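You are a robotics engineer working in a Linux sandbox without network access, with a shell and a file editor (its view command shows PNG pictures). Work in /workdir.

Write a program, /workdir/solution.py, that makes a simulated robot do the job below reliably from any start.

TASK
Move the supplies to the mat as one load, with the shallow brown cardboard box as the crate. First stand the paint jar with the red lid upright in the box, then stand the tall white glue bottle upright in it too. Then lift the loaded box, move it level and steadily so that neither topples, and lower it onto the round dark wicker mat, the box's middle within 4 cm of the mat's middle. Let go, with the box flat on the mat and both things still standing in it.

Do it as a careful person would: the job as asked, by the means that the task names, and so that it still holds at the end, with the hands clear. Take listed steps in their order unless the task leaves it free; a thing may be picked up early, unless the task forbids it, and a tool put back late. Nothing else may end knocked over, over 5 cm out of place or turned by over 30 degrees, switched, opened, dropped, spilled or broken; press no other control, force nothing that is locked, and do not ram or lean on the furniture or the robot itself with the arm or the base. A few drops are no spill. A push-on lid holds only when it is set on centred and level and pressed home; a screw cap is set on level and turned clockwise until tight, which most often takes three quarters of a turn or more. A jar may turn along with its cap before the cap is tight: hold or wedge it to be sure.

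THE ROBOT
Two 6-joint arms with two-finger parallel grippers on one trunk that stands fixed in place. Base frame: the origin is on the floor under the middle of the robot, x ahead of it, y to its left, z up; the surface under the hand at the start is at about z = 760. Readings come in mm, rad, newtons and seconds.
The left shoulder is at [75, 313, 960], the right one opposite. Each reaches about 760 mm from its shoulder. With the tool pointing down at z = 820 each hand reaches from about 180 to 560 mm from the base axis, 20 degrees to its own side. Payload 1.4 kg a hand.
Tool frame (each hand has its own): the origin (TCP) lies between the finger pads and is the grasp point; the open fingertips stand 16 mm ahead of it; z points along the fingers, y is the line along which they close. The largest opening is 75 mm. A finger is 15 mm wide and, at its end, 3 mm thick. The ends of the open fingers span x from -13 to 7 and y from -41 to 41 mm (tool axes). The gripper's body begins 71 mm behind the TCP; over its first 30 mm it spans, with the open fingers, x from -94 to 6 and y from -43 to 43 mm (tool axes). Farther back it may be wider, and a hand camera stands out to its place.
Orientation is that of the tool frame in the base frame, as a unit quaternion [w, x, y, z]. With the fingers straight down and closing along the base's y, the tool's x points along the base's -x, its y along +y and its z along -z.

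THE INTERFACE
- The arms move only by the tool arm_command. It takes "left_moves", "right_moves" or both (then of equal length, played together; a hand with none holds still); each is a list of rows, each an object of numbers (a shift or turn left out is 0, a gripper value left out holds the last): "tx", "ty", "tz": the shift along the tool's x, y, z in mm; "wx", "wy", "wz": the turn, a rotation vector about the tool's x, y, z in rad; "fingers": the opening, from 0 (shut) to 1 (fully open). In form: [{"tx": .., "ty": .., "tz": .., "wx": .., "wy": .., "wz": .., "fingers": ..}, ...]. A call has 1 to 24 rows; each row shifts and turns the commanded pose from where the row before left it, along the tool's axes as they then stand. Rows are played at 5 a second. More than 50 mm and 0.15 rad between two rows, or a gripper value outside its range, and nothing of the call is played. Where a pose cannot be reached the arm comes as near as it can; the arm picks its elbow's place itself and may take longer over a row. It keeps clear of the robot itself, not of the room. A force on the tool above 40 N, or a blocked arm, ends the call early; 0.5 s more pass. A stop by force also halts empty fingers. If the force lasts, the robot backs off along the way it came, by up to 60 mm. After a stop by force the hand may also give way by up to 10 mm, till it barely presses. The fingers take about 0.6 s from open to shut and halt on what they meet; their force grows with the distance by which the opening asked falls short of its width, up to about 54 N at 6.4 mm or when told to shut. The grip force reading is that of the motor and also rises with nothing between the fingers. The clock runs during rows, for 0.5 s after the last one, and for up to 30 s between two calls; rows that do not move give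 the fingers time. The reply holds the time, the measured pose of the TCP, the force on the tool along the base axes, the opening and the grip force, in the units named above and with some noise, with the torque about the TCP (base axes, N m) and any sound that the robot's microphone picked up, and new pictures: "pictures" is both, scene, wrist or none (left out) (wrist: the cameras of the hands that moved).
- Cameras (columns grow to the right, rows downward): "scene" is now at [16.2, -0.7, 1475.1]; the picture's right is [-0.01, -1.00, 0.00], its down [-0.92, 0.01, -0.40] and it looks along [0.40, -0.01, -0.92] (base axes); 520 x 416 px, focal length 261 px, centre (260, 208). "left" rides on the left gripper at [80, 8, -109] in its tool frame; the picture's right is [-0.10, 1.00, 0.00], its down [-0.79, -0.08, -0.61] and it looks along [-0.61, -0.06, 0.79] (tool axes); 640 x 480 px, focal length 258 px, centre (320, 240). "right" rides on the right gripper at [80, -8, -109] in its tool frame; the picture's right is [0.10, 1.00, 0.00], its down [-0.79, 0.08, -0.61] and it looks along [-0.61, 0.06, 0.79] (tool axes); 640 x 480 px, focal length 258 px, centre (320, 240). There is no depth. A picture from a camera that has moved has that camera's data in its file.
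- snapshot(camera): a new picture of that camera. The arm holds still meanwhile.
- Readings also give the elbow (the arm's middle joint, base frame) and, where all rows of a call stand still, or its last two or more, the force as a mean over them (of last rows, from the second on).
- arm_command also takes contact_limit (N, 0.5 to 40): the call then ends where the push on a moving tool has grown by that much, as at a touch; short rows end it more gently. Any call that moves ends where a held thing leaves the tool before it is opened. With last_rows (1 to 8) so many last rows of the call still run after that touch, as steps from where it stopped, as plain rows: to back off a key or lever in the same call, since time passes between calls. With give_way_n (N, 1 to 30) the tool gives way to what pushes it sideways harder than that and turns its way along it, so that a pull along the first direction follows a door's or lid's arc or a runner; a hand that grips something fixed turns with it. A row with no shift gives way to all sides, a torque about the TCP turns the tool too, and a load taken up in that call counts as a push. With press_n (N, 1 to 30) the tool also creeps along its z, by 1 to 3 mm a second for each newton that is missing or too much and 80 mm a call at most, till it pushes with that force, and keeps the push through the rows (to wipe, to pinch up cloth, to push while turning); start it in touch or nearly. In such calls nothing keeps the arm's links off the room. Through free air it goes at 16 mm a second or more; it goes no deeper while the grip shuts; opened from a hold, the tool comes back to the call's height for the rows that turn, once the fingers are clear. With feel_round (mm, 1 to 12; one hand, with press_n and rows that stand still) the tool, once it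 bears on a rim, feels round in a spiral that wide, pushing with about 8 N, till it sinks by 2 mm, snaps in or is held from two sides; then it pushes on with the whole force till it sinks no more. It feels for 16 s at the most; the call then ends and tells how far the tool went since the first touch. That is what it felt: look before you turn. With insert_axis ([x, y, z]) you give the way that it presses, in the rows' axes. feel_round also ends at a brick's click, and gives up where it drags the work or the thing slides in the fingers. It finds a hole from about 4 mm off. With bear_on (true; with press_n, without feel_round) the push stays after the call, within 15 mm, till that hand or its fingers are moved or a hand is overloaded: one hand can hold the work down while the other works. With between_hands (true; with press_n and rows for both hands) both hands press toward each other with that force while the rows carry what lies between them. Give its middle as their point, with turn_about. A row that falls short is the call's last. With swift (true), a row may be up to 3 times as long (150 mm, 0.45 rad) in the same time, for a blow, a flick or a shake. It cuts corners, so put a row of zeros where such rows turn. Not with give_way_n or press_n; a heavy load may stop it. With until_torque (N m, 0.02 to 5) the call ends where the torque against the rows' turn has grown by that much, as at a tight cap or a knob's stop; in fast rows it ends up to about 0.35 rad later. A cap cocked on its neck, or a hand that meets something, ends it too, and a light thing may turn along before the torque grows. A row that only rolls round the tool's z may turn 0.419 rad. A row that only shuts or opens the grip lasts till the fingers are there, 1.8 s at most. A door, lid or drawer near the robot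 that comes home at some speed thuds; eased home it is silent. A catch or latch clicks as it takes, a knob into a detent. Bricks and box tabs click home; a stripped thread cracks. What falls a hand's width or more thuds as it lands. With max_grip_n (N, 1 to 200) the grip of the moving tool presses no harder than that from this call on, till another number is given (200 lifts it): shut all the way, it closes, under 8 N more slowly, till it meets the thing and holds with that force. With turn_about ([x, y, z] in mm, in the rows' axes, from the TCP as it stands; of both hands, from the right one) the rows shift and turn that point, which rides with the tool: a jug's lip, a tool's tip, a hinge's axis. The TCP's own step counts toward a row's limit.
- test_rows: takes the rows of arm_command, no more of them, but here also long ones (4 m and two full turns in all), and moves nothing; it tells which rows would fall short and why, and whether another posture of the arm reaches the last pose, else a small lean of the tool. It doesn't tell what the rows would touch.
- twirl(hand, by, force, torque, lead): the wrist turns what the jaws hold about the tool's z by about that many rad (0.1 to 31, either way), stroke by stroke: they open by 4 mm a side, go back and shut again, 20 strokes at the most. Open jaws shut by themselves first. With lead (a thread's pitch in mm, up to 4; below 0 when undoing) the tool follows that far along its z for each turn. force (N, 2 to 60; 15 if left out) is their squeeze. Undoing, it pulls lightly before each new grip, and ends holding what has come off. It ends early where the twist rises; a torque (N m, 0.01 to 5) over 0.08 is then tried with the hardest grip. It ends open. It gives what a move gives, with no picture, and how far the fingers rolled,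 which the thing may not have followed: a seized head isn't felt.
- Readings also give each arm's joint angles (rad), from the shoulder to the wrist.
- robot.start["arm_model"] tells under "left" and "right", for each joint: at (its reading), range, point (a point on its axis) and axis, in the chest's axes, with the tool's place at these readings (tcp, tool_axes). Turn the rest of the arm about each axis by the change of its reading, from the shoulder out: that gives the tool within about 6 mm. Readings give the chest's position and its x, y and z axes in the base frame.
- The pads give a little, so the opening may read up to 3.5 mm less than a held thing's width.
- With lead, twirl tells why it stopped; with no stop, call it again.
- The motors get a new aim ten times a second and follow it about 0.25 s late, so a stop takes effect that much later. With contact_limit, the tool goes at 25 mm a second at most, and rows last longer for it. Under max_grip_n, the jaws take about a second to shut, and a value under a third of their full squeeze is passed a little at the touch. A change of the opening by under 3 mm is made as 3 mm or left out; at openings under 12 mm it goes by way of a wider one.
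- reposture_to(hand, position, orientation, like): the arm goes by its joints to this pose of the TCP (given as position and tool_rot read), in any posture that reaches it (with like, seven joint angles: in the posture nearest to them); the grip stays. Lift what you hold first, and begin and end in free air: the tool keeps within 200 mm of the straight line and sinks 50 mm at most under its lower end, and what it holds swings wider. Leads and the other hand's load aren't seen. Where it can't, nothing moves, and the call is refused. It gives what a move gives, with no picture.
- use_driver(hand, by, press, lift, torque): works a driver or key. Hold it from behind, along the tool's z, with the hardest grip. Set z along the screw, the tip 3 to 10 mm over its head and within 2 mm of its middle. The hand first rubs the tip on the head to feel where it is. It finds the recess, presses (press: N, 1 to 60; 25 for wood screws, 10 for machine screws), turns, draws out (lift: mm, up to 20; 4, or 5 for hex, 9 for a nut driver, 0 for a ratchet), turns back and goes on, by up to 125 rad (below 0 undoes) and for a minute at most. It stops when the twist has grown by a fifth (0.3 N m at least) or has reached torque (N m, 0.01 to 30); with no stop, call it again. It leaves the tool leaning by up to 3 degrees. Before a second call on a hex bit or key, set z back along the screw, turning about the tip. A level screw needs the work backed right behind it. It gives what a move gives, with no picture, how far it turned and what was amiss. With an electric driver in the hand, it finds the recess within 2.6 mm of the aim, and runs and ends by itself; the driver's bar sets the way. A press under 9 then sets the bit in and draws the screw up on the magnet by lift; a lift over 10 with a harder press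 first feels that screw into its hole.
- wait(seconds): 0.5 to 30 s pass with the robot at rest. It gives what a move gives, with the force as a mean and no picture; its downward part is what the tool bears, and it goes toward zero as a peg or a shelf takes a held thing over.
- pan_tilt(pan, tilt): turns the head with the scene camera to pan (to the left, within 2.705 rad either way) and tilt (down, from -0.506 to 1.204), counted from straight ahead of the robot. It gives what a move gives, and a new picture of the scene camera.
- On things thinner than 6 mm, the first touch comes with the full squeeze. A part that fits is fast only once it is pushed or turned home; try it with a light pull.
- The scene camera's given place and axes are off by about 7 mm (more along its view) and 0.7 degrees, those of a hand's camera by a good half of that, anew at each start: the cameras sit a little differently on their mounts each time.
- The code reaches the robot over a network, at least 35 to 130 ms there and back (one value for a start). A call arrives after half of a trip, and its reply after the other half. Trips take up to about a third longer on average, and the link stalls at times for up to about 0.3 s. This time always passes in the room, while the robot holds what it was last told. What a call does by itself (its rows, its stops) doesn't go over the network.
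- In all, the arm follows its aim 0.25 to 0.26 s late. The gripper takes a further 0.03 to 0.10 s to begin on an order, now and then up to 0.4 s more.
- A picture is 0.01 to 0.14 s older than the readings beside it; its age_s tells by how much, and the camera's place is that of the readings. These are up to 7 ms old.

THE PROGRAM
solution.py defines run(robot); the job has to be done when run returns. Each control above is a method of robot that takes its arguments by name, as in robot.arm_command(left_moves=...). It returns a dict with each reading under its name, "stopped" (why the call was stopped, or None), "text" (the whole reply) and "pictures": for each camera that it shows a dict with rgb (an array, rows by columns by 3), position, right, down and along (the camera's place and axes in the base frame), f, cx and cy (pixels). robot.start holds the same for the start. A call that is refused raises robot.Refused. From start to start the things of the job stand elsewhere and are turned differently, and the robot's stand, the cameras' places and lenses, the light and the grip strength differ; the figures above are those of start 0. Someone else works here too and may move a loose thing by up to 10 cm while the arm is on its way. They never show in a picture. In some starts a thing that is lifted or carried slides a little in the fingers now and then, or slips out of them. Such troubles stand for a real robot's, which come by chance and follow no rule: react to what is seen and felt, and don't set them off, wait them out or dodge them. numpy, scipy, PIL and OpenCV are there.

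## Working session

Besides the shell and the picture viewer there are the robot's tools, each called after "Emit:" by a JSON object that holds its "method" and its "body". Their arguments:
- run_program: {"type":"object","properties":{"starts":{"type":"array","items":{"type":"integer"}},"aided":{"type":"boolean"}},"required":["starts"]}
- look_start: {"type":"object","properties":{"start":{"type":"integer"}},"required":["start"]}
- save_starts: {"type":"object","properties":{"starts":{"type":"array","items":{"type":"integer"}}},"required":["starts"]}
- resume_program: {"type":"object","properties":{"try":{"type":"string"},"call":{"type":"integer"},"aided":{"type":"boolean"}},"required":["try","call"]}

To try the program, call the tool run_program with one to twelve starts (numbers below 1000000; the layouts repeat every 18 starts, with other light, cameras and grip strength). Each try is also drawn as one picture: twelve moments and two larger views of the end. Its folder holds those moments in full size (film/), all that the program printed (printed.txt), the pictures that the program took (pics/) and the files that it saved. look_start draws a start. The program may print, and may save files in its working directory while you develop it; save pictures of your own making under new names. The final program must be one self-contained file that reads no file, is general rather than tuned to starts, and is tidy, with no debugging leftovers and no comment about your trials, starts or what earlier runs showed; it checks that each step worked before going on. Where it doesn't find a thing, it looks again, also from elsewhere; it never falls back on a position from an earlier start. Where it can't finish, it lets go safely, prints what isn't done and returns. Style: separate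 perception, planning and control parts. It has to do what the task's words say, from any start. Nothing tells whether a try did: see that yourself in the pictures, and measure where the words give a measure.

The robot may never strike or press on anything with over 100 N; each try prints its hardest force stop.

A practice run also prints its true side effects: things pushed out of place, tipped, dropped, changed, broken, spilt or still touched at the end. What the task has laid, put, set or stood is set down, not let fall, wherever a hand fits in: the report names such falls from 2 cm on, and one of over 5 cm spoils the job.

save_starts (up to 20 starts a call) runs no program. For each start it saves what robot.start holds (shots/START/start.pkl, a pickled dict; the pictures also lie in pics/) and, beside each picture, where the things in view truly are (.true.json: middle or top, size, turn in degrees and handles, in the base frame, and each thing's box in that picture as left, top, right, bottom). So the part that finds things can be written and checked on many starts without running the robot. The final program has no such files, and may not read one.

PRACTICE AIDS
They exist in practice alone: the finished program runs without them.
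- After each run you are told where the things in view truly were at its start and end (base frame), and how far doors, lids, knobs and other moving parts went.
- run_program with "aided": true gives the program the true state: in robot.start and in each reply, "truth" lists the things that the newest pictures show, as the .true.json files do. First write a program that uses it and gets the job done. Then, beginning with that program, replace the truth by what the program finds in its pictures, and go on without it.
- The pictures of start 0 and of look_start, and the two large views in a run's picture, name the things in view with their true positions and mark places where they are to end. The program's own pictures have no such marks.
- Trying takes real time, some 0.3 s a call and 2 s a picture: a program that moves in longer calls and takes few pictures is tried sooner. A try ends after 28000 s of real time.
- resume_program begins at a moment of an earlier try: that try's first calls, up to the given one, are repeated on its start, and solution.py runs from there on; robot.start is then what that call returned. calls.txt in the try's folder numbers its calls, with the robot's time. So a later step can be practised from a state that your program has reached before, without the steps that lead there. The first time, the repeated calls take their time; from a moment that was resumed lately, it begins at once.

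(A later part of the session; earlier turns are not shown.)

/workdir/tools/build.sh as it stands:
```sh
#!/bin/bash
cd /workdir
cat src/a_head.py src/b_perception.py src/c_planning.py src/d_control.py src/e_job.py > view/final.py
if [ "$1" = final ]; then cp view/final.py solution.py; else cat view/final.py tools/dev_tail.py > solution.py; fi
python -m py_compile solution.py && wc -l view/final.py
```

```bash
cd /workdir && cat src/c_planning.py src/d_control.py
```

```text
# ======================================================================================
# Planning
# ======================================================================================

TRAVEL_Z = 1015.0     # a hand at this height passes over everything
LOOK_TILT = 20 * DEG  # a hand at this tilt sees what is under it and ahead
ROOM = 25.0           # wanted between the hand, or what it holds, and anything else ...
LEAST_ROOM = 5.0      # ... and needed
PLATE_EDGE = (166.0, 858.0)  # x, z: the upper front edge of the plate that bears the arms
GRASP_HEIGHTS = {"jar": 52.0, "bottle": 148.0, "box": 27.0}
TILTS = {"jar": (20, 15, 25, 30, 10, 35, 40), "bottle": (20, 25, 30, 15, 35, 40, 50, 60),
         "box": (20, 15, 25, 10)}
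SWINGS = np.array([0, -15, 15, -30, 30, -45, 45, -60, 60, -80, 80]) * DEG
# Where each supply is let into the box, and how far it is then moved aside: the bottle goes
# into a corner across from the carrying hand, whose walls keep it up if the box should slip.
SLOTS = {"jar": (55, -10, BOX_FLOOR), "bottle": (-79, 24, BOX_FLOOR)}
TUCKS = {"jar": (0, 0, 0), "bottle": (-34, 34, 0)}
COLUMNS = {"jar": [(31, 68)],  # (radius, height)
           "bottle": [(33, 108), (26, 122), (15, 150), (7, 175)]}
PINCH_OPENING = 38.0
BOX_LIFT = 38.0


class Chain:
    """The joints of one arm."""

    JOINTS = [0, 1, 3, 4, 5, 6]                      # the six of the seven readings that move
    WEIGHING = np.array([1, 1, 1, 100, 100, 100.0])  # mm that one rad counts for

    def __init__(self, start, side):
        model = start["arm_model"][side]
        chest = make_pose(start["chest position"], np.array(start["chest axes"]).T)
        self.home = np.array(model["at"])[self.JOINTS]
        self.low, self.high = np.array(model["range"])[self.JOINTS].T + [[0.04], [-0.04]]
        self.low[2] += 0.3    # the elbow is never stretched right out ...
        self.high[3] -= 0.05  # ... nor the wrist bent right down
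        self.points = transform(chest, np.array(model["point"])[self.JOINTS])
        self.axes = np.array(model["axis"])[self.JOINTS] @ chest[:3, :3].T
        self.tool = chest @ make_pose(model["tcp"], np.array(model["tool_axes"]).T)
        self.tool[:3, :3] = Rotation.from_matrix(self.tool[:3, :3]).as_matrix()

    def forward(self, joints):
        """The tool's pose, and how it shifts and turns with each joint."""
        pose, points, axes = np.eye(4), [], []
        for point, axis, angle in zip(self.points, self.axes, joints - self.home):
            points.append(transform(pose, point))
            axes.append(pose[:3, :3] @ axis)
            turn = rotation(axis * angle)
            pose = pose @ make_pose(point - turn @ point, turn)
        pose = pose @ self.tool
        return pose, np.c_[np.cross(axes, pose[:3, 3] - points), axes].T

    def solve(self, goal, joints, bounded=True):
        """The joint angles that come nearest to a pose, and by how much they miss it."""
        low, high = (self.low, self.high) if bounded else (-np.inf, np.inf)
        for _ in range(30):
            pose, slopes = self.forward(joints)
            error = step_between(pose, goal) * self.WEIGHING
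            slopes = slopes * self.WEIGHING[:, None]
            pull = slopes.T @ error
            slopes[:, ((joints <= low) & (pull < 0)) | ((joints >= high) & (pull > 0))] = 0
            step = np.linalg.solve(slopes.T @ slopes + 30 * np.eye(6), slopes.T @ error)
            size = np.abs(step).max()
            joints = np.clip(joints + step * min(1, 0.4 / (size + 1e-9)), low, high)
            if size < 1e-4:
                break
        return joints, float(np.linalg.norm(error))

    def ease(self, pose):
        """At least 1 where the arm reaches a pose in comfort, below 0 where it does not."""
        joints, miss = self.solve(pose, self.home)
        return min((joints - self.low).min(), (self.high - joints).min()) / 0.15 - miss

    def bearing(self, place):
        x, y = place[:2] - self.points[0, :2]
        return float(np.arctan2(y, x))

    def between(self, start, end, share):
        """A pose on the way that swings about the shoulder from one pose to another."""
        pose = nudged(start, share * step_between(start, end))
        ends = [start[:3, 3], end[:3, 3]]
        bearing = np.interp(share, (0, 1), [self.bearing(place) for place in ends])
        radius = np.interp(share, (0, 1), np.linalg.norm((ends - self.points[0])[:, :2], axis=1))
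        pose[:2, 3] = self.points[0, :2] + radius * np.array([np.cos(bearing), np.sin(bearing)])
        return pose


def hand_points(opening):
    """Points all over the hand, in the tool frame: fingers, body, wrist and camera."""
    fingers = [(corners[:, None] + corners[None]).reshape(-1, 3) / 2
               for corners in finger_corners(opening)]
    across = np.linspace(-94, 6, 5)
    return np.vstack(fingers + [
        grid(across, np.linspace(-43, 43, 5), (-71, -101)),
        grid(across, np.linspace(-50, 50, 5), (-125, -155)),
        grid((35, 60, 80, 100), (-26, 0, 26), (-92, -126))])


def clearance(points, things):
    """The distance from the points to the nearest wall or supply, or to the robot's plate."""
    gaps = [np.linalg.norm(np.maximum(points[:, [0, 2]] - PLATE_EDGE, 0), axis=1).min()]
    for name, pose in things.items():
        local = transform(inverse(pose), points)
        if name == "box":
            beyond = np.abs(local[:, :2]) - BOX_HALF + BOX_WALL / 2
            aside = np.linalg.norm(np.maximum(beyond, 0), axis=1) - np.minimum(beyond.max(1), 0)
            gaps.append(np.hypot(aside, np.maximum(local[:, 2] - BOX_HEIGHT, 0)).min())
        for radius, height in COLUMNS.get(name, ()):
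            aside = np.maximum(np.linalg.norm(local[:, :2], axis=1) - radius, 0)
            gaps.append(np.hypot(aside, np.maximum(local[:, 2] - height, 0)).min())
    return float(min(gaps))


def room(points, things, wanted=ROOM):
    """At least 1 where the points have the room that is wanted, below 0 where they may touch."""
    return (clearance(points, things) - LEAST_ROOM) / (wanted - LEAST_ROOM)


def workable(candidates, margins):
    """The candidates whose margins all reach 1, in order; failing those, the best above 0."""
    best, best_margin = None, 0.0
    for candidate in candidates:
        margin = 1.0
        for value in margins(candidate):
            margin = min(margin, value)
            if margin < 1 and margin <= best_margin:
                break
        if margin >= 1:
            yield candidate
        if margin > best_margin:
            best, best_margin = candidate, margin
    if 0 < best_margin < 1:
        yield best


def plan_hover(chain, spot, yaw):
    """A pose high over a spot, drawn in and tilted further until the arm is at ease."""
    inward = -rotation([0, 0, chain.bearing(spot)])[:, 0]
    poses = [tool_pose([*spot[:2], TRAVEL_Z] + 10 * step * inward, yaw, LOOK_TILT + step * DEG)
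             for step in range(13)]
    return max(poses, key=lambda pose: min(chain.ease(pose), 1))


def anchor(pose):
    """The frame for grasps: a thing's own; for a fallen bottle, as if it hung by its cap."""
    if stands(pose):
        return pose
    return upright(transform(pose, CAP_MIDDLE) - CAP_MIDDLE, np.arctan2(pose[1, 2], pose[0, 2]))


def plan_raising(pose):
    """Anchors along the arc on which a fallen bottle is swung up about its foot, and lifted."""
    arc = [rotation([0, angle, 0]) @ CAP_MIDDLE for angle in np.linspace(lean(pose), 8 * DEG, 4)]
    frames = [anchor(pose) @ make_pose(point - arc[0]) for point in arc[1:]]
    return frames + [raised(frames[-1], 20)]


def plan_grasps(chain, things, name, veer):
    """Poses of the hand on a supply, from its anchor: the best one for each tilt."""
    points, others = hand_points(FULL_OPENING), without(things, name)
    frame = anchor(things[name])
    spot = transform(frame, [0, 0, GRASP_HEIGHTS[name]])
    if stands(things[name]):
        yaws, wanted, lifted = chain.bearing(spot) + veer + SWINGS, ROOM, raised(frame, 90)
    else:
        yaws, wanted = heading(frame) + veer + SWINGS[:3], 0.4 * ROOM
        lifted = raised(plan_raising(things[name])[-1], 50)

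    def margins(tool):
        yield room(transform(tool, points), others, wanted)
        yield (transform(tool, points[points[:, 2] < -60])[:, 2].min() - TABLE_Z) / ROOM - 0.6
        yield chain.ease(tool)
        yield chain.ease(lifted @ inverse(frame) @ tool)

    best = [next(workable((tool_pose(spot, yaw, tilt * DEG) for yaw in yaws), margins), None)
            for tilt in TILTS[name]]
    return [inverse(frame) @ tool
            for tool in workable((tool for tool in best if tool is not None), margins)]


def plan_place(chain, things, name, grasps):
    """One of the grasps, and the poses in the box's frame at which the supply enters and ends."""
    box, others = things["box"], without(things, name)
    points, solid = hand_points(FULL_OPENING), SHAPES[name].solid
    shifts = grid(np.arange(-160, 161, 20), (0, 20, -20), [0])
    slots = SLOTS[name] + shifts[np.argsort(np.linalg.norm(shifts, axis=1), kind="stable")]

    def candidates():
        for slot in slots[(np.abs(slots[:, :2]) < BOX_HALF - 50).all(1)]:
            bearing = chain.bearing(transform(box, slot)) - heading(box)
            for grasp, swing in product(grasps, SWINGS[:5]):
                yaw = bearing + swing - facing(grasp)
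                yield grasp, upright(slot, yaw), upright(slot + TUCKS[name], yaw)

    def margins(candidate):
        grasp, entry, end = candidate
        yield room(transform(box @ entry, solid), others)
        yield room(transform(box @ end, solid), without(others, "box"))
        for tool in (box @ entry @ grasp, box @ end @ grasp):
            yield room(transform(tool, points), others)
            yield chain.ease(tool)
        yield chain.ease(raised(box @ entry @ grasp, 90))

    return next(workable(candidates(), margins), None)


def plan_route(chain, things, name, grasp, start, end):
    """The lowest free way for a held supply: tool poses over its start, midway and its end."""
    points = np.vstack([hand_points(FULL_OPENING), transform(inverse(grasp), SHAPES[name].solid)])
    others = without(things, name)

    def candidates():
        for height, swerve in product((90, 110, 140, 175, 210), (0, -50, 50, -100, 100)):
            first, last = (raised(pose, TABLE_Z + height - pose[2, 3]) @ grasp
                           for pose in (start, end))
            middle = chain.between(first, last, 0.5)
            bearing = chain.bearing(middle[:3, 3])
            middle[:2, 3] += swerve * np.array([np.cos(bearing), np.sin(bearing)])
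            yield first, middle, last

    def margins(route):
        for a, b in zip(route, route[1:]):
            for share in np.linspace(0, 1, 10):
                yield room(transform(chain.between(a, b, share), points), others)
        for pose in route:
            yield chain.ease(pose) + 1

    return next(workable(candidates(), margins), None)


def plan_landing(things, name, grasp, pose, origin):
    """The nearest free place for a held supply, between where it hangs and where it stood."""
    points = np.vstack([hand_points(FULL_OPENING), transform(inverse(grasp), SHAPES[name].solid)])
    for share in np.linspace(0, 1, 15):
        place = nudged(pose, share * step_between(pose, origin))
        place = rested({**things, name: upright(place[:3, 3], heading(place))}, name)
        if clearance(transform(place @ grasp, points), without(things, name)) > 0.6 * ROOM:
            break
    return place


def weight_of(things, names):
    """The weight of some things together, and where it acts."""
    weights = [WEIGHTS[name] for name in names]
    centres = [transform(things[name], CENTRES[name]) for name in names]
    return sum(weights), np.average(centres, axis=0, weights=weights)


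def plan_pinch(chain, things, wall, goal):
    """The hand's pose on a long wall (wall = -1: the right one), in the box's frame."""
    box, points = things["box"], hand_points(PINCH_OPENING)
    balance = transform(inverse(box), weight_of(things, ("box",) + SUPPLIES)[1])[0]

    def candidates():
        for shift, tilt in product((0, -12, 12, -25, 25, -40), TILTS["box"]):
            spot = [balance + shift, wall * (BOX_HALF[1] - BOX_WALL / 2), GRASP_HEIGHTS["box"]]
            yield tool_pose(spot, 0, tilt * DEG)

    def margins(pinch):
        yield room(transform(box @ pinch, points), without(things, "box"), 0.6 * ROOM)
        for pose in (box, goal):
            yield chain.ease(raised(pose, BOX_LIFT) @ pinch)

    return next(workable(candidates(), margins), None)


# ======================================================================================
# Control
# ======================================================================================

STILL = {"tx": 0.0}


class Arm:
    """One arm, moved in true poses although its joints are soft and its readings biased."""

    STIFFNESS = np.array([80, 80, 80, 10, 10, 10]) * 1e3              # N mm per rad
    FRICTION = np.array([0.003, 0.008, 0.006, 0.005, 0.005, 0.004])   # rad of lag
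    MOST_TRIM = 0.03                                                  # rad
    ROW_TIME = 0.2

    def __init__(self, robot, side):
        self.robot, self.side = robot, side
        self.chain = Chain(robot.start, side)
        self.bias = np.zeros(6)       # the step from the pose read to the true pose
        self.mount = None             # the camera in the tool frame ...
        self.mount_proof = -np.inf    # ... and how many points of the fingers bore that out
        self.weight = 0.0             # of what the hand holds ...
        self.weight_at = np.zeros(3)  # ... and where it acts, in the tool frame
        self.borne = 0.0              # how much of that weight the arm is told to bear
        self.trim = np.zeros((2, 6))  # learnt joint offsets: always, and for a borne weight
        self._take(robot.start)
        self.command = self.read

    @property
    def pose(self):
        return nudged(self.read, self.bias)

    @property
    def holds(self):
        return self.width > 1 and self.squeeze > 15

    def _take(self, reply):
        def reading(key):
            return reply[f"{self.side}_{key}"]

        w, x, y, z = reading("tool_rot")
        self.read = make_pose(reading("position"), Rotation.from_quat([x, y, z, w]).as_matrix())
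        self.joints = self.chain.solve(
            self.read, np.array(reading("joint angles"))[Chain.JOINTS], bounded=False)[0]
        self.width, self.squeeze = reading("width"), reading("gripper_force")

    def _offset(self, joints, borne):
        """What has to be added to the joint angles for the arm to come to rest at them."""
        pose, slopes = self.chain.forward(joints)
        lift = np.array([0, 0, self.weight])
        torques = slopes.T @ np.r_[lift, np.cross(pose[:3, :3] @ self.weight_at, lift)]
        return self.trim[0] + borne * (self.trim[1] + torques / self.STIFFNESS)

    def _lag(self):
        """How far the joints trail their command, apart from what is known to hold them back."""
        aim = self.chain.solve(self.command, self.joints, bounded=False)[0]
        return aim - self.joints - self._offset(self.joints, self.borne)

    def _play(self, rows, **options):
        for first in range(0, len(rows), 24):
            reply = self.robot.arm_command(
                **{f"{self.side}_moves": rows[first:first + 24]}, **options)
            self._take(reply)
            if reply["stopped"] or "out of reach" in reply["text"]:
                self.command = self.read
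                raise Setback(reply["stopped"] or f"the {self.side} hand fell short")
        return reply

    def _rows_to(self, aim):
        local = step_between(np.eye(4), inverse(self.command) @ aim)
        count = int(max(np.linalg.norm(local[:3]) / 49, np.linalg.norm(local[3:]) / 0.145)) + 1
        rows = []
        for _ in range(count):
            rows.append(dict(zip(("tx", "ty", "tz", "wx", "wy", "wz"), (local / count).tolist())))
            local[:3] = local[:3] @ rotation(local[3:] / count)
        self.command = aim
        return rows

    def move(self, goal, speed=200.0, borne=None, touching=False):
        """Go smoothly to a true pose, and meanwhile take up or give away the held weight."""
        borne = self.borne if borne is None else borne
        start, end = self.read, nudged(goal, -self.bias)
        length = max(distance(start, end), 330 * np.linalg.norm(step_between(start, end)[3:]),
                     10 * self.weight * abs(borne - self.borne))
        count = max(int(np.ceil(1.5 * length / speed / self.ROW_TIME)), 3)
        joints, lag = self.joints, self._lag()
        drag = np.clip(lag, -self.FRICTION, self.FRICTION)
        strain = lag - drag
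        rows = []
        for time in np.arange(1, count + 1) / count:
            share = time * time * (3 - 2 * time)
            before, joints = joints, self.chain.solve(
                self.chain.between(start, end, share), joints)[0]
            drag = np.clip(drag + 2 * (joints - before), -self.FRICTION, self.FRICTION)
            offset = self._offset(joints, self.borne + share * (borne - self.borne))
            rows += self._rows_to(
                self.chain.forward(joints + offset + drag + (1 - share) * strain)[0])
        self.borne = borne
        self._play(rows + [STILL])
        if not touching:
            lag = self._lag()
            self.trim[int(borne > 0)] += lag - np.clip(lag, -self.FRICTION, self.FRICTION)
            self.trim = np.clip(self.trim, -self.MOST_TRIM, self.MOST_TRIM)

    def is_at(self, goal, within, angle=1.5 * DEG):
        step = step_between(self.pose, goal)
        return np.linalg.norm(step[:3]) < within and np.linalg.norm(step[3:]) < angle

    def hover(self, spot, yaw):
        self.move(plan_hover(self.chain, spot, yaw))

    def rise(self):
        """Go straight up until the fingers are free, and on to the height for travel."""
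        if self.pose[2, 3] < TRAVEL_Z - 70:
            self.move(raised(self.pose, 60), 80)
        if self.pose[2, 3] < TRAVEL_Z - 10:
            self.hover(self.pose[:3, 3], facing(self.pose))

    def touch_down(self):
        """Sink in small steps, bearing no weight, until the hand no longer follows."""
        start = self.pose
        for _ in range(15):
            before = self.pose[2, 3]
            self.move(at_height(start, before - 6), 30, borne=0, touching=True)
            if before - self.pose[2, 3] < 2:
                break

    def relax(self):
        """Stop pushing on whatever the hand touches."""
        self.borne = 0.0
        self._play(self._rows_to(self.chain.forward(self.joints + self.trim[0])[0]) + [STILL])

    def wait(self, seconds):
        self._take(self.robot.wait(seconds=seconds))

    def grip(self, opening, force=200):
        self._play([{"fingers": opening / FULL_OPENING}] + [STILL] * 2, max_grip_n=force)

    def expect_weight(self, weight, centre):
        self.weight, self.weight_at = weight, transform(inverse(self.pose), centre)
        self.trim[1] = 0

    def view(self):
        """A new picture of the hand's camera, placed where the hand is believed to be."""
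        view = View(self._play([STILL], pictures="wrist")["pictures"][self.side])
        if self.squeeze < 10:
            tool, proof = fit_fingers(view, self.read, self.width)
            if proof > self.mount_proof + 10:
                self.mount, self.mount_proof = inverse(tool) @ view.camera, proof
        view.camera = self.pose @ self.mount
        mask_gripper(view, self.pose, self.width)
        return view

    def correct(self, view):
        """Take over the hand's true pose from its fitted camera."""
        self.bias = step_between(self.read, view.camera @ inverse(self.mount))
```

```bash
cd /workdir && cat src/e_job.py; cat tools/t_moved.py; cat tools/sumup.sh
```

```text
# ======================================================================================
# The job
# ======================================================================================

HEAD_POSES = ((0.0, 1.0), (0.2, 1.15), (-0.2, 0.85))
PARKS = {"left": tool_pose((200, 600, TRAVEL_Z), 60 * DEG, 30 * DEG),
         "right": tool_pose((200, -580, TRAVEL_Z), -60 * DEG, 30 * DEG)}
LOOKOUTS = (("left", 380), ("left", 120), ("right", -200))  # hand, y
VEERS = (0.0, 25 * DEG, -25 * DEG)  # a step that is tried again comes from another side ...
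STANDOFFS = (130.0, 40.0, 85.0)     # ... and looks from another distance
ROUNDS = 14
MOST_OFF_MIDDLE = 28.0              # the task allows 40; the rest is for errors of measurement
UNDONE = {"jar": "the jar does not stand in the box",
          "bottle": "the bottle does not stand in the box",
          "box": "the box is not on the middle of the mat",
          "check": "a last close look has not shown both supplies standing in the box"}
GRIPS = {"jar": (55, 65, 40), "bottle": (25, 33, 40), "box": (1, 5, 200)}  # widths, force
LOOSE_GRIP = 8


class Job:
    def __init__(self, robot):
        self.robot = robot
        self.arms = {side: Arm(robot, side) for side in ("left", "right")}
        self.arm = self.arms["left"]     # the one at work
        self.things = {}                 # their poses, by name
        self.held = {}                   # the same in the tool frame; the gripped one first
        self.origin = None               # where that one was taken from
        self.steps = [*SUPPLIES, "box"]  # not yet seen to be done
        self.strayed = set()             # what left the fingers elsewhere than planned
        self.setbacks = 0                # since the last step that worked

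    # ---- seeing ----

    def park(self, but=None):
        for side, arm in without(self.arms, but).items():
            if distance(arm.pose, PARKS[side]) > 50:
                arm.rise()
                arm.move(PARKS[side])

    def survey(self):
        """Find the four things afresh: with the head, and failing that with the hands."""
        self.park()
        self.things = {}
        for pan, tilt in HEAD_POSES:
            view = View(self.robot.pan_tilt(pan=pan, tilt=tilt)["pictures"]["scene"])
            self.seek_missing(view)
            self.things.update(observe(view, self.things, HEAD_DOUBT))
            if len(self.things) == len(SHAPES):
                return
        for side, y in LOOKOUTS:
            self.overlook(side, (430, y))
            view = self.arm.view()
            self.things.update(observe(view, self.things, WIDE_DOUBT))
            self.seek_missing(view)
            if len(self.things) == len(SHAPES):
                return
        raise Setback("not in sight: " + ", ".join(without(SHAPES, *self.things)))

    def seek_missing(self, view):
        for name in ("mat", "box") + SUPPLIES:
            if name not in self.things:
                pose = seek(view, self.things, name)
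                if pose is not None:
                    self.things[name] = pose

    def look(self, *needed, rough=False):
        """Bring the things and the hand's true pose up to date; tell if any has been moved."""
        view = self.arm.view()
        if self.held:
            self.follow_load(view)
        doubts = (WIDE_DOUBT,) if rough else (HAND_DOUBT, WIDE_DOUBT)
        seen = observe(view, without(self.things, *self.held), *doubts)
        for name in needed:
            if name not in seen:
                raise Setback(f"the {self.arm.side} hand does not see the {name}")
        if seen:
            self.arm.correct(view)
        moved = any(has_moved(name, self.things[name], seen[name]) for name in seen)
        self.things.update(seen)
        self.things.update({name: self.arm.pose @ pose for name, pose in self.held.items()})
        return moved

    def follow_load(self, view):
        """Note how the load now sits in the fingers, and mask it in the picture."""
        slide = fit_load(view, self.arm.pose, self.held)
        if slide is None:
            raise Setback(f"the {self.gripped} is not seen in the fingers")
        self.held = {name: slide @ pose for name, pose in self.held.items()}
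        if inverse(self.held[self.gripped])[2, 3] > GRASP_HEIGHTS[self.gripped] + 14:
            raise Setback(f"the {self.gripped} has slid in the fingers")
        for name, pose in self.held.items():
            view.paint(view.blocked, transform(self.arm.pose @ pose, SHAPES[name].solid))

    def overlook(self, side, spot):
        """Set a hand to work: open it and let it face a spot from behind and above."""
        self.park(but=side)
        self.arm = self.arms[side]
        self.arm.grip(FULL_OPENING)
        yaw, standoff = self.veer / 2, STANDOFFS[self.setbacks % len(STANDOFFS)]
        x, y = spot[:2] - standoff * np.array([np.cos(yaw), np.sin(yaw)])
        self.arm.hover((max(x, 270), y), yaw)

    def review(self):
        """Note which steps are left, as far as the things have been seen."""
        placed = {name: in_box(self.things, name) and stands(self.things[name])
                  for name in SUPPLIES}
        placed["box"] = distance(self.things["box"], self.goal_of_box()) < MOST_OFF_MIDDLE
        self.steps = [name for name in placed if name in self.strayed or not placed[name]]

    # ---- handling ----

    @property
    def gripped(self):
        return next(iter(self.held))

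    @property
    def veer(self):
        return VEERS[self.setbacks % len(VEERS)]

    def reach_for(self, name, grasp):
        """Come down on a thing stage by stage; False if something was moved meanwhile."""
        def tool(height=0):
            return raised(anchor(self.things[name]) @ grasp, height)

        self.arm.hover(tool()[:3, 3], facing(tool()))
        if self.look(name):
            return False
        top = SHAPES[name].solid[:, 2].max() - grasp[2, 3]
        for height, within in ((top + 35, 5.0), (0, 3.0)):
            for _ in range(3):
                self.arm.move(tool(height), 120 if height else 60)
                if self.look(name):
                    self.arm.rise()
                    return False
                if self.arm.is_at(tool(height), within):
                    break
        return True

    def swing_up(self, name):
        """Raise a fallen supply with loose fingers, between which it swings till it hangs."""
        arc = plan_raising(self.things[name])
        self.origin = arc[-1]
        self.held = {name: inverse(self.arm.pose) @ anchor(self.things[name])}
        self.arm.grip(0, LOOSE_GRIP)
        for frame in arc:
            self.arm.move(frame @ inverse(self.held[name]), 50, touching=True)
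        self.things[name] = self.arm.pose @ self.held[name]

    def seize(self, *names):
        """Shut the fingers on the first of some things that are lifted together."""
        self.origin = self.things[names[0]]
        self.held = {name: inverse(self.arm.pose) @ self.things[name] for name in names}
        self.arm.grip(0, GRIPS[self.gripped][2])
        self.check_hold()
        self.look()
        self.arm.expect_weight(*weight_of(self.things, names))

    def check_hold(self):
        narrowest, widest, _ = GRIPS[self.gripped]
        if not (self.arm.holds and narrowest < self.arm.width < widest):
            raise Setback(f"the {self.gripped} is not firmly in the fingers")

    def bring(self, pose, speed, **options):
        """Move the gripped thing to a pose."""
        self.arm.move(pose @ inverse(self.held[self.gripped]), speed, **options)
        self.check_hold()

    def set_down(self, *poses):
        """Bring the gripped thing just over some poses, stand it at the last, and let go."""
        self.bring(raised(poses[0], 10), 70)
        if distance(poses[0], poses[-1]) > 1:
            self.bring(raised(poses[-1], 10), 35, touching=True)
        self.bring(raised(poses[-1], -2), 40, borne=0, touching=True)
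        self.arm.touch_down()
        self.open_up()

    def open_up(self):
        self.arm.relax()
        self.arm.grip(PINCH_OPENING if "box" in self.held else FULL_OPENING)
        self.held = {}
        self.arm.rise()

    def let_go(self):
        """After a setback, put down whatever is still in the fingers, as near as may be."""
        if not self.held:
            return
        self.strayed.add(self.gripped)
        self.arm.wait(0.5)
        if self.arm.holds and self.gripped in SUPPLIES:
            grasp = inverse(self.held[self.gripped])
            place = plan_landing(self.things, self.gripped, grasp,
                                 self.arm.pose @ inverse(grasp), self.origin)
            over = raised(place, 45) @ grasp
            if self.arm.pose[2, 3] > over[2, 3]:
                self.arm.move(at_height(over, self.arm.pose[2, 3]), 110)
                self.arm.move(over, 90)
        if self.arm.holds:
            self.arm.touch_down()
        self.open_up()

    # ---- steps ----

    def choose_grasp(self, name):
        """The side whose hand can best bring a supply to the box, and its grasp."""
        # A fallen bottle is best taken facing its foot: it then hides less of its cap.
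        for veer in [self.veer] if stands(self.things[name]) else [np.pi, 0]:
            grasps = {arm: plan_grasps(arm.chain, self.things, name, veer)
                      for arm in self.arms.values()}
            for arm in sorted(grasps, key=lambda arm: (len(grasps[arm]) < 3, arm is not self.arm)):
                plan = plan_place(arm.chain, self.things, name, grasps[arm])
                if plan is not None:
                    return arm.side, plan[0]
        raise Setback(f"no way to bring the {name} to the box")

    def stow(self, name):
        """Stand a supply in the box."""
        self.strayed.discard(name)
        side, ready = "left" if self.things[name][1, 3] > -100 else "right", None
        for _ in range(7):
            if side != ready:
                self.overlook(side, (self.things["box"] + self.things[name])[:3, 3] / 2)
                self.look("box", rough=True)
                ready = side
            side, grasp = self.choose_grasp(name)
            if side == ready and self.reach_for(name, grasp):
                break
        else:
            raise Setback(f"the {name} does not stay put")
        if not stands(self.things[name]):
            self.swing_up(name)
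        self.seize(name)
        self.bring(raised(self.origin, 15), 50, borne=1)
        self.look()
        chain = self.arm.chain
        for _ in range(4):
            grasp, here = inverse(self.held[name]), self.arm.pose @ self.held[name]
            plan = plan_place(chain, self.things, name, [grasp])
            route = plan and plan_route(
                chain, self.things, name, grasp, here, self.things["box"] @ plan[1])
            if not route:
                raise Setback(f"no free way for the {name}")
            for tool in route:
                self.bring(tool @ inverse(grasp), 110)
                if self.look():
                    break
            else:
                break
        self.set_down(*(self.things["box"] @ place for place in plan[1:]))

    def goal_of_box(self):
        return upright(self.things["mat"][:3, 3] + [0, 0, MAT_HEIGHT], heading(self.things["box"]))

    def carry(self):
        """Lift the loaded box and set it down on the mat."""
        self.strayed.discard("box")
        self.arm.grip(PINCH_OPENING)
        for _ in range(4):
            pinch = plan_pinch(self.arm.chain, self.things, -1, self.goal_of_box())
            if pinch is None:
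                raise Setback("no way to take hold of the box")
            if self.reach_for("box", pinch):
                break
        else:
            raise Setback("the box does not stay put")
        self.seize("box", *SUPPLIES)
        yaw, spot = heading(self.origin), self.origin[:3, 3].copy()
        self.bring(upright(spot + [0, 0, 10], yaw), 40, borne=1, touching=True)
        spot[2] = TABLE_Z + BOX_LIFT
        for _ in range(14):
            self.bring(upright(spot, yaw), 50)
            self.look()
            way = np.r_[self.things["mat"][:2, 3] - spot[:2], 0]
            if np.linalg.norm(way) < 6:
                break
            if self.arm.is_at(upright(spot, yaw) @ inverse(self.held["box"]), 8, 2 * DEG):
                spot += way / np.ceil(np.linalg.norm(way) / 80)
        self.set_down(upright([*spot[:2], TABLE_Z + MAT_HEIGHT], yaw))

    def advance(self):
        """Look at the table and do the next step; True once a close look shows all done."""
        self.let_go()
        self.survey()
        self.review()
        if self.steps in ([], ["box"]):
            self.overlook("right", self.things["bottle"][:3, 3])
            self.look("box", *SUPPLIES, rough=True)
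            self.review()
        if not self.steps:
            return True
        if self.steps[0] == "box":
            self.carry()
        else:
            self.stow(self.steps[0])
        self.setbacks = 0
        return False

    def withdraw(self):
        self.let_go()
        self.park()
        return True

    def attempt(self, step):
        """What a step returns, or False after a setback."""
        try:
            return step()
        except (Setback, self.robot.Refused) as setback:
            self.setbacks += 1
            print("Setback:", str(setback).split(";")[0])
            return False


def run(robot):
    job = Job(robot)
    done = any(job.attempt(job.advance) for _ in range(ROUNDS))
    clear = any(job.attempt(job.withdraw) for _ in range(3))
    if done:
        print("Done: the box is on the mat, and the jar and the bottle stand in it.")
    else:
        print("Not done:", "; ".join(UNDONE[step] for step in job.steps + ["check"]))
    if not clear:
        print("Not done: the hands could not be taken clear.")
import pickle,time,sys
exec(open('view/final.py').read())
np.set_printoptions(precision=0,suppress=True,linewidth=180,sign=' ')
L=pickle.load(open('view/layouts.pkl','rb'))
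rng=np.random.default_rng(int(sys.argv[2]) if len(sys.argv)>2 else 0)
who=sys.argv[1]; fails=0; total=0; tmax=0
for s in range(18):
    st=pickle.load(open(f'shots/{s}/start.pkl','rb')); l=Chain(st,'left'); r=Chain(st,'right')
    for rep in range(3):
        for _ in range(100):
            th={n:upright([x,y,760],((yaw+90)%180-90)*DEG*(n=='box')) for n,(x,y,yaw) in L[s].items()}
            a=rng.uniform(0,2*np.pi); d=rng.uniform(60,100)*np.array([np.cos(a),np.sin(a)])
            th[who][:2,3]+=d
            if th[who][0,3]>240+{'box':110,'mat':160}.get(who,0) and all(clearance(transform(th[n],SHAPES[n].solid),without(th,n))>10 and not in_box(th,n) for n in SUPPLIES): break
        out=f'{s:2d} {th[who][:2,3]}'; t0=time.time(); bad=False; total+=1
        for n in SUPPLIES:
            g=plan_grasps(l,th,n,0); p=plan_place(l,th,n,g)
            if p is None: out+=f' {n} NONE ({len(g)} grasps)'; bad=True; th[n]=th['box']@upright(SLOTS[n]); continue
            cl=clearance(transform(th[n]@p[0],hand_points(75)),without(th,n))
            if cl<12: out+=f' {n} tight {cl:.0f}'; bad=True
            ro=plan_route(l,th,n,p[0],th[n],th['box']@p[1])
            if ro is None: out+=f' {n} NO ROUTE'; bad=True
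            th[n]=th['box']@p[1]
        goal=upright(th['mat'][:3,3]+[0,0,8],heading(th['box']))
        p=plan_pinch(r,th,-1,goal)
        if p is None: out+=f' NO PINCH box {th["box"][:2,3]} mat {th["mat"][:2,3]} start-only R {plan_pinch(r,th,-1,th["box"]) is not None} L {plan_pinch(l,th,1,th["box"]) is not None}'; bad=True
        tmax=max(tmax,time.time()-t0)
        if bad: print(out,'%.1fs'%(time.time()-t0)); fails+=1
print(who,fails,'of',total,'tmax %.1f'%tmax)
#!/bin/bash
# sumup.sh NNN : carry tilt, retries in the fits, slides
for d in /workdir/runs/$1_start*; do
 echo -n "${d##*start}: carry "; grep -E " r bring" $d/trace.txt | grep -oE " t[0-9]+ z[0-9]+" | tr -d '\n' | sed 's/ t/ /g; s/ z7/@/g; s/ z8/@+/g'
 echo -n " | refits $(grep -c 'see\*' $d/trace.txt) setbacks $(grep -c 'PRINT Setback' $d/trace.txt)"; echo
done
```

```bash
cd /workdir && tools/build.sh && (timeout 500 python tools/t_moved.py box | cut -c1-170 | tail -15 &  timeout 500 python tools/t_moved.py bottle | cut -c1-170 | tail -8; wait)
```

```text
1337 view/final.py
 6 [ 440.  142.] jar NO ROUTE 0.2s
bottle 1 of 54 tmax 1.1
box 0 of 54 tmax 2.9
```

```bash
cd /workdir && (timeout 500 python tools/t_moved.py jar | cut -c1-170 | tail -8 &  timeout 500 python tools/t_moved.py mat | cut -c1-170 | tail -8; wait)
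```

```text
mat 0 of 54 tmax 0.4
 5 [ 480.  232.] jar tight 10 0.1s
jar 1 of 54 tmax 1.5
```

Emit:
{"method": "run_program", "body": {"starts": [2000,2001,2002,2003,2004,2005,2006,2007,2008,2009,2010,2011]}}

```text
start 2000: the program ran to its end; ended at 203 s after 109 calls; force stops 0; side effects: none; picture: runs/035_start2000/film.png
truly, at the start (base frame, mm): barn red paint jar middle [381.0, 218.0, 794.0], turned -1.0 degrees; gift box top [440.0, 60.0, 764.0], turned 0.0 degrees; glue bottle middle [396.0, 374.0, 847.0], turned -125.0 degrees; gift box middle [440.0, 60.0, 790.0], turned 0.0 degrees; wicker mat middle [490.0, -250.0, 764.0], turned -90.0 degrees; blank plaque middle [635.0, 180.0, 766.0], turned -86.0 degrees; rough plaque middle [630.0, 380.0, 766.0], turned -95.0 degrees
truly, at the end (base frame, mm): barn red paint jar middle [536.0, -260.0, 806.0], turned 15.0 degrees; gift box top [487.0, -251.0, 772.0], turned 0.0 degrees; glue bottle middle [384.0, -193.0, 859.0], turned -172.0 degrees; gift box middle [487.0, -251.0, 798.0], turned 0.0 degrees; wicker mat middle [490.0, -250.0, 764.0], turned -90.0 degrees
truly, parts that move: loaded glue stick slides from 0 (shut) to 126 (open) mm: 0 at the start, 0 to 0 on the way, 0 at the end; glue gun trigger turns from 0 (shut) to 17 (open) degrees: -0 at the start, -0 to -0 on the way, -0 at the end
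Done: the box is on the mat, and the jar and the bottle stand in it.

start 2001: the program ran to its end; ended at 206 s after 105 calls; force stops 0; side effects: none; picture: runs/035_start2001/film.png
truly, at the start (base frame, mm): barn red paint jar middle [339.0, 217.0, 794.0], turned 11.0 degrees; gift box top [390.0, 60.0, 764.0], turned 0.0 degrees; glue bottle middle [411.0, 412.0, 847.0], turned -71.0 degrees; gift box middle [390.0, 60.0, 790.0], turned 0.0 degrees; wicker mat middle [440.0, -250.0, 764.0], turned -90.0 degrees; blank plaque middle [585.0, 180.0, 766.0], turned -86.0 degrees; rough plaque middle [580.0, 380.0, 766.0], turned -95.0 degrees
truly, at the end (base frame, mm): barn red paint jar middle [491.0, -257.0, 806.0], turned -7.0 degrees; gift box top [440.0, -248.0, 772.0], turned 0.0 degrees; glue bottle middle [332.0, -196.0, 859.0], turned -133.0 degrees; gift box middle [440.0, -248.0, 798.0], turned 0.0 degrees; wicker mat middle [440.0, -250.0, 764.0], turned -90.0 degrees
truly, parts that move: loaded glue stick slides from 0 (shut) to 126 (open) mm: 0 at the start, 0 to 0 on the way, 0 at the end; glue gun trigger turns from 0 (shut) to 17 (open) degrees: -0 at the start, -0 to -0 on the way, -0 at the end
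Done: the box is on the mat, and the jar and the bottle stand in it.

start 2002: the program ran to its end; ended at 197 s after 104 calls; force stops 0; side effects: none; picture: runs/035_start2002/film.png
truly, at the start (base frame, mm): barn red paint jar middle [316.0, 252.0, 794.0], turned 11.0 degrees; gift box top [440.0, 10.0, 764.0], turned 0.0 degrees; glue bottle middle [452.0, 352.0, 847.0], turned 114.0 degrees; gift box middle [440.0, 10.0, 790.0], turned 0.0 degrees; wicker mat middle [490.0, -300.0, 764.0], turned -90.0 degrees; blank plaque middle [635.0, 130.0, 766.0], turned -86.0 degrees
truly, at the end (base frame, mm): barn red paint jar middle [544.0, -312.0, 806.0], turned 12.0 degrees; gift box top [492.0, -300.0, 772.0], turned 0.0 degrees; glue bottle middle [382.0, -249.0, 859.0], turned 63.0 degrees; gift box middle [492.0, -300.0, 798.0], turned 0.0 degrees; wicker mat middle [490.0, -300.0, 764.0], turned -90.0 degrees
truly, parts that move: loaded glue stick slides from 0 (shut) to 126 (open) mm: 0 at the start, 0 to 0 on the way, 0 at the end; glue gun trigger turns from 0 (shut) to 17 (open) degrees: -0 at the start, -0 to -0 on the way, -0 at the end
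Done: the box is on the mat, and the jar and the bottle stand in it.

start 2003: the program ran to its end; ended at 197 s after 101 calls; force stops 0; side effects: none; picture: runs/035_start2003/film.png
truly, at the start (base frame, mm): barn red paint jar middle [399.0, 185.0, 794.0], turned 125.0 degrees; gift box top [490.0, 10.0, 764.0], turned 0.0 degrees; glue bottle middle [452.0, 303.0, 847.0], turned -68.0 degrees; gift box middle [490.0, 10.0, 790.0], turned 0.0 degrees; wicker mat middle [540.0, -300.0, 764.0], turned -90.0 degrees; blank plaque middle [685.0, 130.0, 766.0], turned -86.0 degrees
truly, at the end (base frame, mm): barn red paint jar middle [590.0, -314.0, 806.0], turned 126.0 degrees; gift box top [535.0, -301.0, 772.0], turned -1.0 degrees; glue bottle middle [421.0, -249.0, 859.0], turned -104.0 degrees; gift box middle [535.0, -301.0, 798.0], turned -1.0 degrees; wicker mat middle [540.0, -300.0, 764.0], turned -90.0 degrees
truly, parts that move: loaded glue stick slides from 0 (shut) to 126 (open) mm: 0 at the start, 0 to 0 on the way, 0 at the end; glue gun trigger turns from 0 (shut) to 17 (open) degrees: -0 at the start, -0 to -0 on the way, -0 at the end
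Done: the box is on the mat, and the jar and the bottle stand in it.

start 2004: the program ran to its end; ended at 206 s after 112 calls; force stops 0; side effects: none; picture: runs/035_start2004/film.png
truly, at the start (base frame, mm): barn red paint jar middle [412.0, 222.0, 794.0], turned 65.0 degrees; gift box top [440.0, 10.0, 764.0], turned 0.0 degrees; glue bottle middle [506.0, 174.0, 847.0], turned 40.0 degrees; gift box middle [440.0, 10.0, 790.0], turned 0.0 degrees; wicker mat middle [490.0, -300.0, 764.0], turned -90.0 degrees; blank plaque middle [635.0, 130.0, 766.0], turned -86.0 degrees; rough plaque middle [630.0, 330.0, 766.0], turned -95.0 degrees
truly, at the end (base frame, mm): barn red paint jar middle [541.0, -311.0, 806.0], turned 46.0 degrees; gift box top [486.0, -301.0, 772.0], turned 0.0 degrees; glue bottle middle [382.0, -245.0, 859.0], turned 16.0 degrees; gift box middle [486.0, -301.0, 798.0], turned 0.0 degrees; wicker mat middle [490.0, -300.0, 764.0], turned -90.0 degrees
truly, parts that move: loaded glue stick slides from 0 (shut) to 126 (open) mm: 0 at the start, 0 to 0 on the way, 0 at the end; glue gun trigger turns from 0 (shut) to 17 (open) degrees: -0 at the start, -0 to -0 on the way, -0 at the end
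Done: the box is on the mat, and the jar and the bottle stand in it.

start 2005: the program ran to its end; ended at 229 s after 121 calls; force stops 0; side effects: none; picture: runs/035_start2005/film.png
truly, at the start (base frame, mm): barn red paint jar middle [536.0, 254.0, 794.0], turned -39.0 degrees; gift box top [490.0, 60.0, 764.0], turned 0.0 degrees; glue bottle middle [498.0, 359.0, 847.0], turned 20.0 degrees; gift box middle [490.0, 60.0, 790.0], turned 0.0 degrees; wicker mat middle [540.0, -250.0, 764.0], turned -90.0 degrees
truly, at the end (base frame, mm): barn red paint jar middle [569.0, -260.0, 806.0], turned -89.0 degrees; gift box top [537.0, -250.0, 772.0], turned 0.0 degrees; glue bottle middle [433.0, -195.0, 859.0], turned -19.0 degrees; gift box middle [537.0, -250.0, 798.0], turned 0.0 degrees; wicker mat middle [540.0, -250.0, 764.0], turned -90.0 degrees
truly, parts that move: loaded glue stick slides from 0 (shut) to 126 (open) mm: 0 at the start, 0 to 0 on the way, 0 at the end; glue gun trigger turns from 0 (shut) to 17 (open) degrees: -0 at the start, -0 to -0 on the way, -0 at the end
Setback: stopped in row 6 (left hand): the held thing left the tool
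Done: the box is on the mat, and the jar and the bottle stand in it.

start 2006: the program ran to its end; ended at 225 s after 114 calls; force stops 0; side effects: none; picture: runs/035_start2006/film.png
truly, at the start (base frame, mm): barn red paint jar middle [412.0, 253.0, 794.0], turned -79.0 degrees; gift box top [440.0, 110.0, 764.0], turned 0.0 degrees; glue bottle middle [490.0, 408.0, 847.0], turned 36.0 degrees; gift box middle [440.0, 110.0, 790.0], turned 0.0 degrees; wicker mat middle [490.0, -200.0, 764.0], turned -90.0 degrees; blank plaque middle [635.0, 230.0, 766.0], turned -86.0 degrees; rough plaque middle [630.0, 430.0, 766.0], turned -95.0 degrees
truly, at the end (base frame, mm): barn red paint jar middle [546.0, -210.0, 806.0], turned -178.0 degrees; gift box top [490.0, -199.0, 772.0], turned 0.0 degrees; glue bottle middle [387.0, -147.0, 859.0], turned -8.0 degrees; gift box middle [490.0, -199.0, 798.0], turned 0.0 degrees; wicker mat middle [490.0, -200.0, 764.0], turned -90.0 degrees
truly, parts that move: loaded glue stick slides from 0 (shut) to 126 (open) mm: 0 at the start, 0 to 0 on the way, 0 at the end; glue gun trigger turns from 0 (shut) to 17 (open) degrees: -0 at the start, -0 to -0 on the way, -0 at the end
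Done: the box is on the mat, and the jar and the bottle stand in it.

start 2007: the program ran to its end; ended at 277 s after 148 calls; force stops 0; side effects: none; picture: runs/035_start2007/film.png
truly, at the start (base frame, mm): barn red paint jar middle [339.0, 250.0, 794.0], turned 101.0 degrees; gift box top [420.0, 105.0, 764.0], turned 177.0 degrees; glue bottle middle [497.0, 376.0, 847.0], turned -33.0 degrees; gift box middle [420.0, 105.0, 790.0], turned 177.0 degrees; wicker mat middle [490.0, -200.0, 764.0], turned -90.0 degrees; blank plaque middle [635.0, 230.0, 766.0], turned -86.0 degrees; wood offcut middle [645.0, 93.0, 764.0], turned -50.0 degrees; rough plaque middle [630.0, 430.0, 766.0], turned -95.0 degrees
truly, at the end (base frame, mm): barn red paint jar middle [543.0, -208.0, 806.0], turned 74.0 degrees; gift box top [494.0, -199.0, 772.0], turned 176.0 degrees; glue bottle middle [385.0, -143.0, 859.0], turned -76.0 degrees; gift box middle [494.0, -199.0, 798.0], turned 176.0 degrees; wicker mat middle [490.0, -200.0, 764.0], turned -90.0 degrees
truly, parts that move: loaded glue stick slides from 0 (shut) to 126 (open) mm: 0 at the start, 0 to 0 on the way, 0 at the end; glue gun trigger turns from 0 (shut) to 17 (open) degrees: -0 at the start, -0 to -0 on the way, -0 at the end
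Setback: the box has slid in the fingers
Done: the box is on the mat, and the jar and the bottle stand in it.

start 2008: the program ran to its end; ended at 215 s after 113 calls; force stops 0; side effects: none; picture: runs/035_start2008/film.png
truly, at the start (base frame, mm): barn red paint jar middle [373.0, 259.0, 794.0], turned 44.0 degrees; gift box top [440.0, 110.0, 764.0], turned 0.0 degrees; glue bottle middle [325.0, 395.0, 847.0], turned -170.0 degrees; gift box middle [440.0, 110.0, 790.0], turned 0.0 degrees; wicker mat middle [490.0, -200.0, 764.0], turned -90.0 degrees; blank plaque middle [635.0, 230.0, 766.0], turned -86.0 degrees; rough plaque middle [630.0, 430.0, 766.0], turned -95.0 degrees
truly, at the end (base frame, mm): barn red paint jar middle [539.0, -212.0, 806.0], turned 2.0 degrees; gift box top [487.0, -202.0, 772.0], turned 0.0 degrees; glue bottle middle [382.0, -148.0, 859.0], turned 141.0 degrees; gift box middle [487.0, -202.0, 798.0], turned 0.0 degrees; wicker mat middle [490.0, -200.0, 764.0], turned -90.0 degrees
truly, parts that move: loaded glue stick slides from 0 (shut) to 126 (open) mm: 0 at the start, 0 to 0 on the way, 0 at the end; glue gun trigger turns from 0 (shut) to 17 (open) degrees: -0 at the start, -0 to -0 on the way, -0 at the end
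Done: the box is on the mat, and the jar and the bottle stand in it.

start 2009: the program ran to its end; ended at 193 s after 103 calls; force stops 0; side effects: none; picture: runs/035_start2009/film.png
truly, at the start (base frame, mm): barn red paint jar middle [417.0, 308.0, 794.0], turned -33.0 degrees; gift box top [353.0, 133.0, 764.0], turned -1.0 degrees; glue bottle middle [320.0, 439.0, 847.0], turned -171.0 degrees; gift box middle [353.0, 133.0, 790.0], turned -1.0 degrees; wicker mat middle [440.0, -200.0, 764.0], turned -90.0 degrees; wood offcut middle [569.0, 42.0, 764.0], turned -105.0 degrees; blank plaque middle [585.0, 230.0, 766.0], turned -86.0 degrees; wood offcut middle [595.0, 93.0, 764.0], turned -50.0 degrees; rough plaque middle [580.0, 430.0, 766.0], turned -95.0 degrees
truly, at the end (base frame, mm): barn red paint jar middle [490.0, -205.0, 806.0], turned -61.0 degrees; gift box top [440.0, -197.0, 772.0], turned 0.0 degrees; glue bottle middle [332.0, -146.0, 859.0], turned 132.0 degrees; gift box middle [440.0, -197.0, 798.0], turned 0.0 degrees; wicker mat middle [440.0, -200.0, 764.0], turned -90.0 degrees
truly, parts that move: loaded glue stick slides from 0 (shut) to 126 (open) mm: 0 at the start, 0 to 0 on the way, 0 at the end; glue gun trigger turns from 0 (shut) to 17 (open) degrees: -0 at the start, -0 to -0 on the way, -0 at the end
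Done: the box is on the mat, and the jar and the bottle stand in it.

start 2010: the program ran to its end; ended at 201 s after 104 calls; force stops 0; side effects: none; picture: runs/035_start2010/film.png
truly, at the start (base frame, mm): barn red paint jar middle [412.0, 358.0, 794.0], turned -51.0 degrees; gift box top [490.0, 110.0, 764.0], turned 0.0 degrees; glue bottle middle [463.0, 456.0, 847.0], turned -144.0 degrees; gift box middle [490.0, 110.0, 790.0], turned 0.0 degrees; wicker mat middle [540.0, -200.0, 764.0], turned -90.0 degrees
truly, at the end (base frame, mm): barn red paint jar middle [589.0, -207.0, 806.0], turned -84.0 degrees; gift box top [537.0, -198.0, 772.0], turned 0.0 degrees; glue bottle middle [433.0, -143.0, 859.0], turned 167.0 degrees; gift box middle [537.0, -198.0, 798.0], turned 0.0 degrees; wicker mat middle [540.0, -200.0, 764.0], turned -90.0 degrees
truly, parts that move: loaded glue stick slides from 0 (shut) to 126 (open) mm: 0 at the start, 0 to 0 on the way, 0 at the end; glue gun trigger turns from 0 (shut) to 17 (open) degrees: -0 at the start, -0 to -0 on the way, -0 at the end
Done: the box is on the mat, and the jar and the bottle stand in it.

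start 2011: the program ran to its end; ended at 203 s after 112 calls; force stops 0; side effects: none; picture: runs/035_start2011/film.png
truly, at the start (base frame, mm): barn red paint jar middle [490.0, 163.0, 794.0], turned 89.0 degrees; gift box top [490.0, 10.0, 764.0], turned 0.0 degrees; glue bottle middle [542.0, 294.0, 847.0], turned 94.0 degrees; gift box middle [490.0, 10.0, 790.0], turned 0.0 degrees; wicker mat middle [540.0, -300.0, 764.0], turned -90.0 degrees
truly, at the end (base frame, mm): barn red paint jar middle [587.0, -310.0, 806.0], turned 74.0 degrees; gift box top [540.0, -299.0, 772.0], turned 0.0 degrees; glue bottle middle [430.0, -249.0, 859.0], turned 55.0 degrees; gift box middle [540.0, -299.0, 798.0], turned 0.0 degrees; wicker mat middle [540.0, -300.0, 764.0], turned -90.0 degrees
truly, parts that move: loaded glue stick slides from 0 (shut) to 126 (open) mm: 0 at the start, 0 to 0 on the way, 0 at the end; glue gun trigger turns from 0 (shut) to 17 (open) degrees: -0 at the start, -0 to -0 on the way, -0 at the end
Done: the box is on the mat, and the jar and the bottle stand in it.
```

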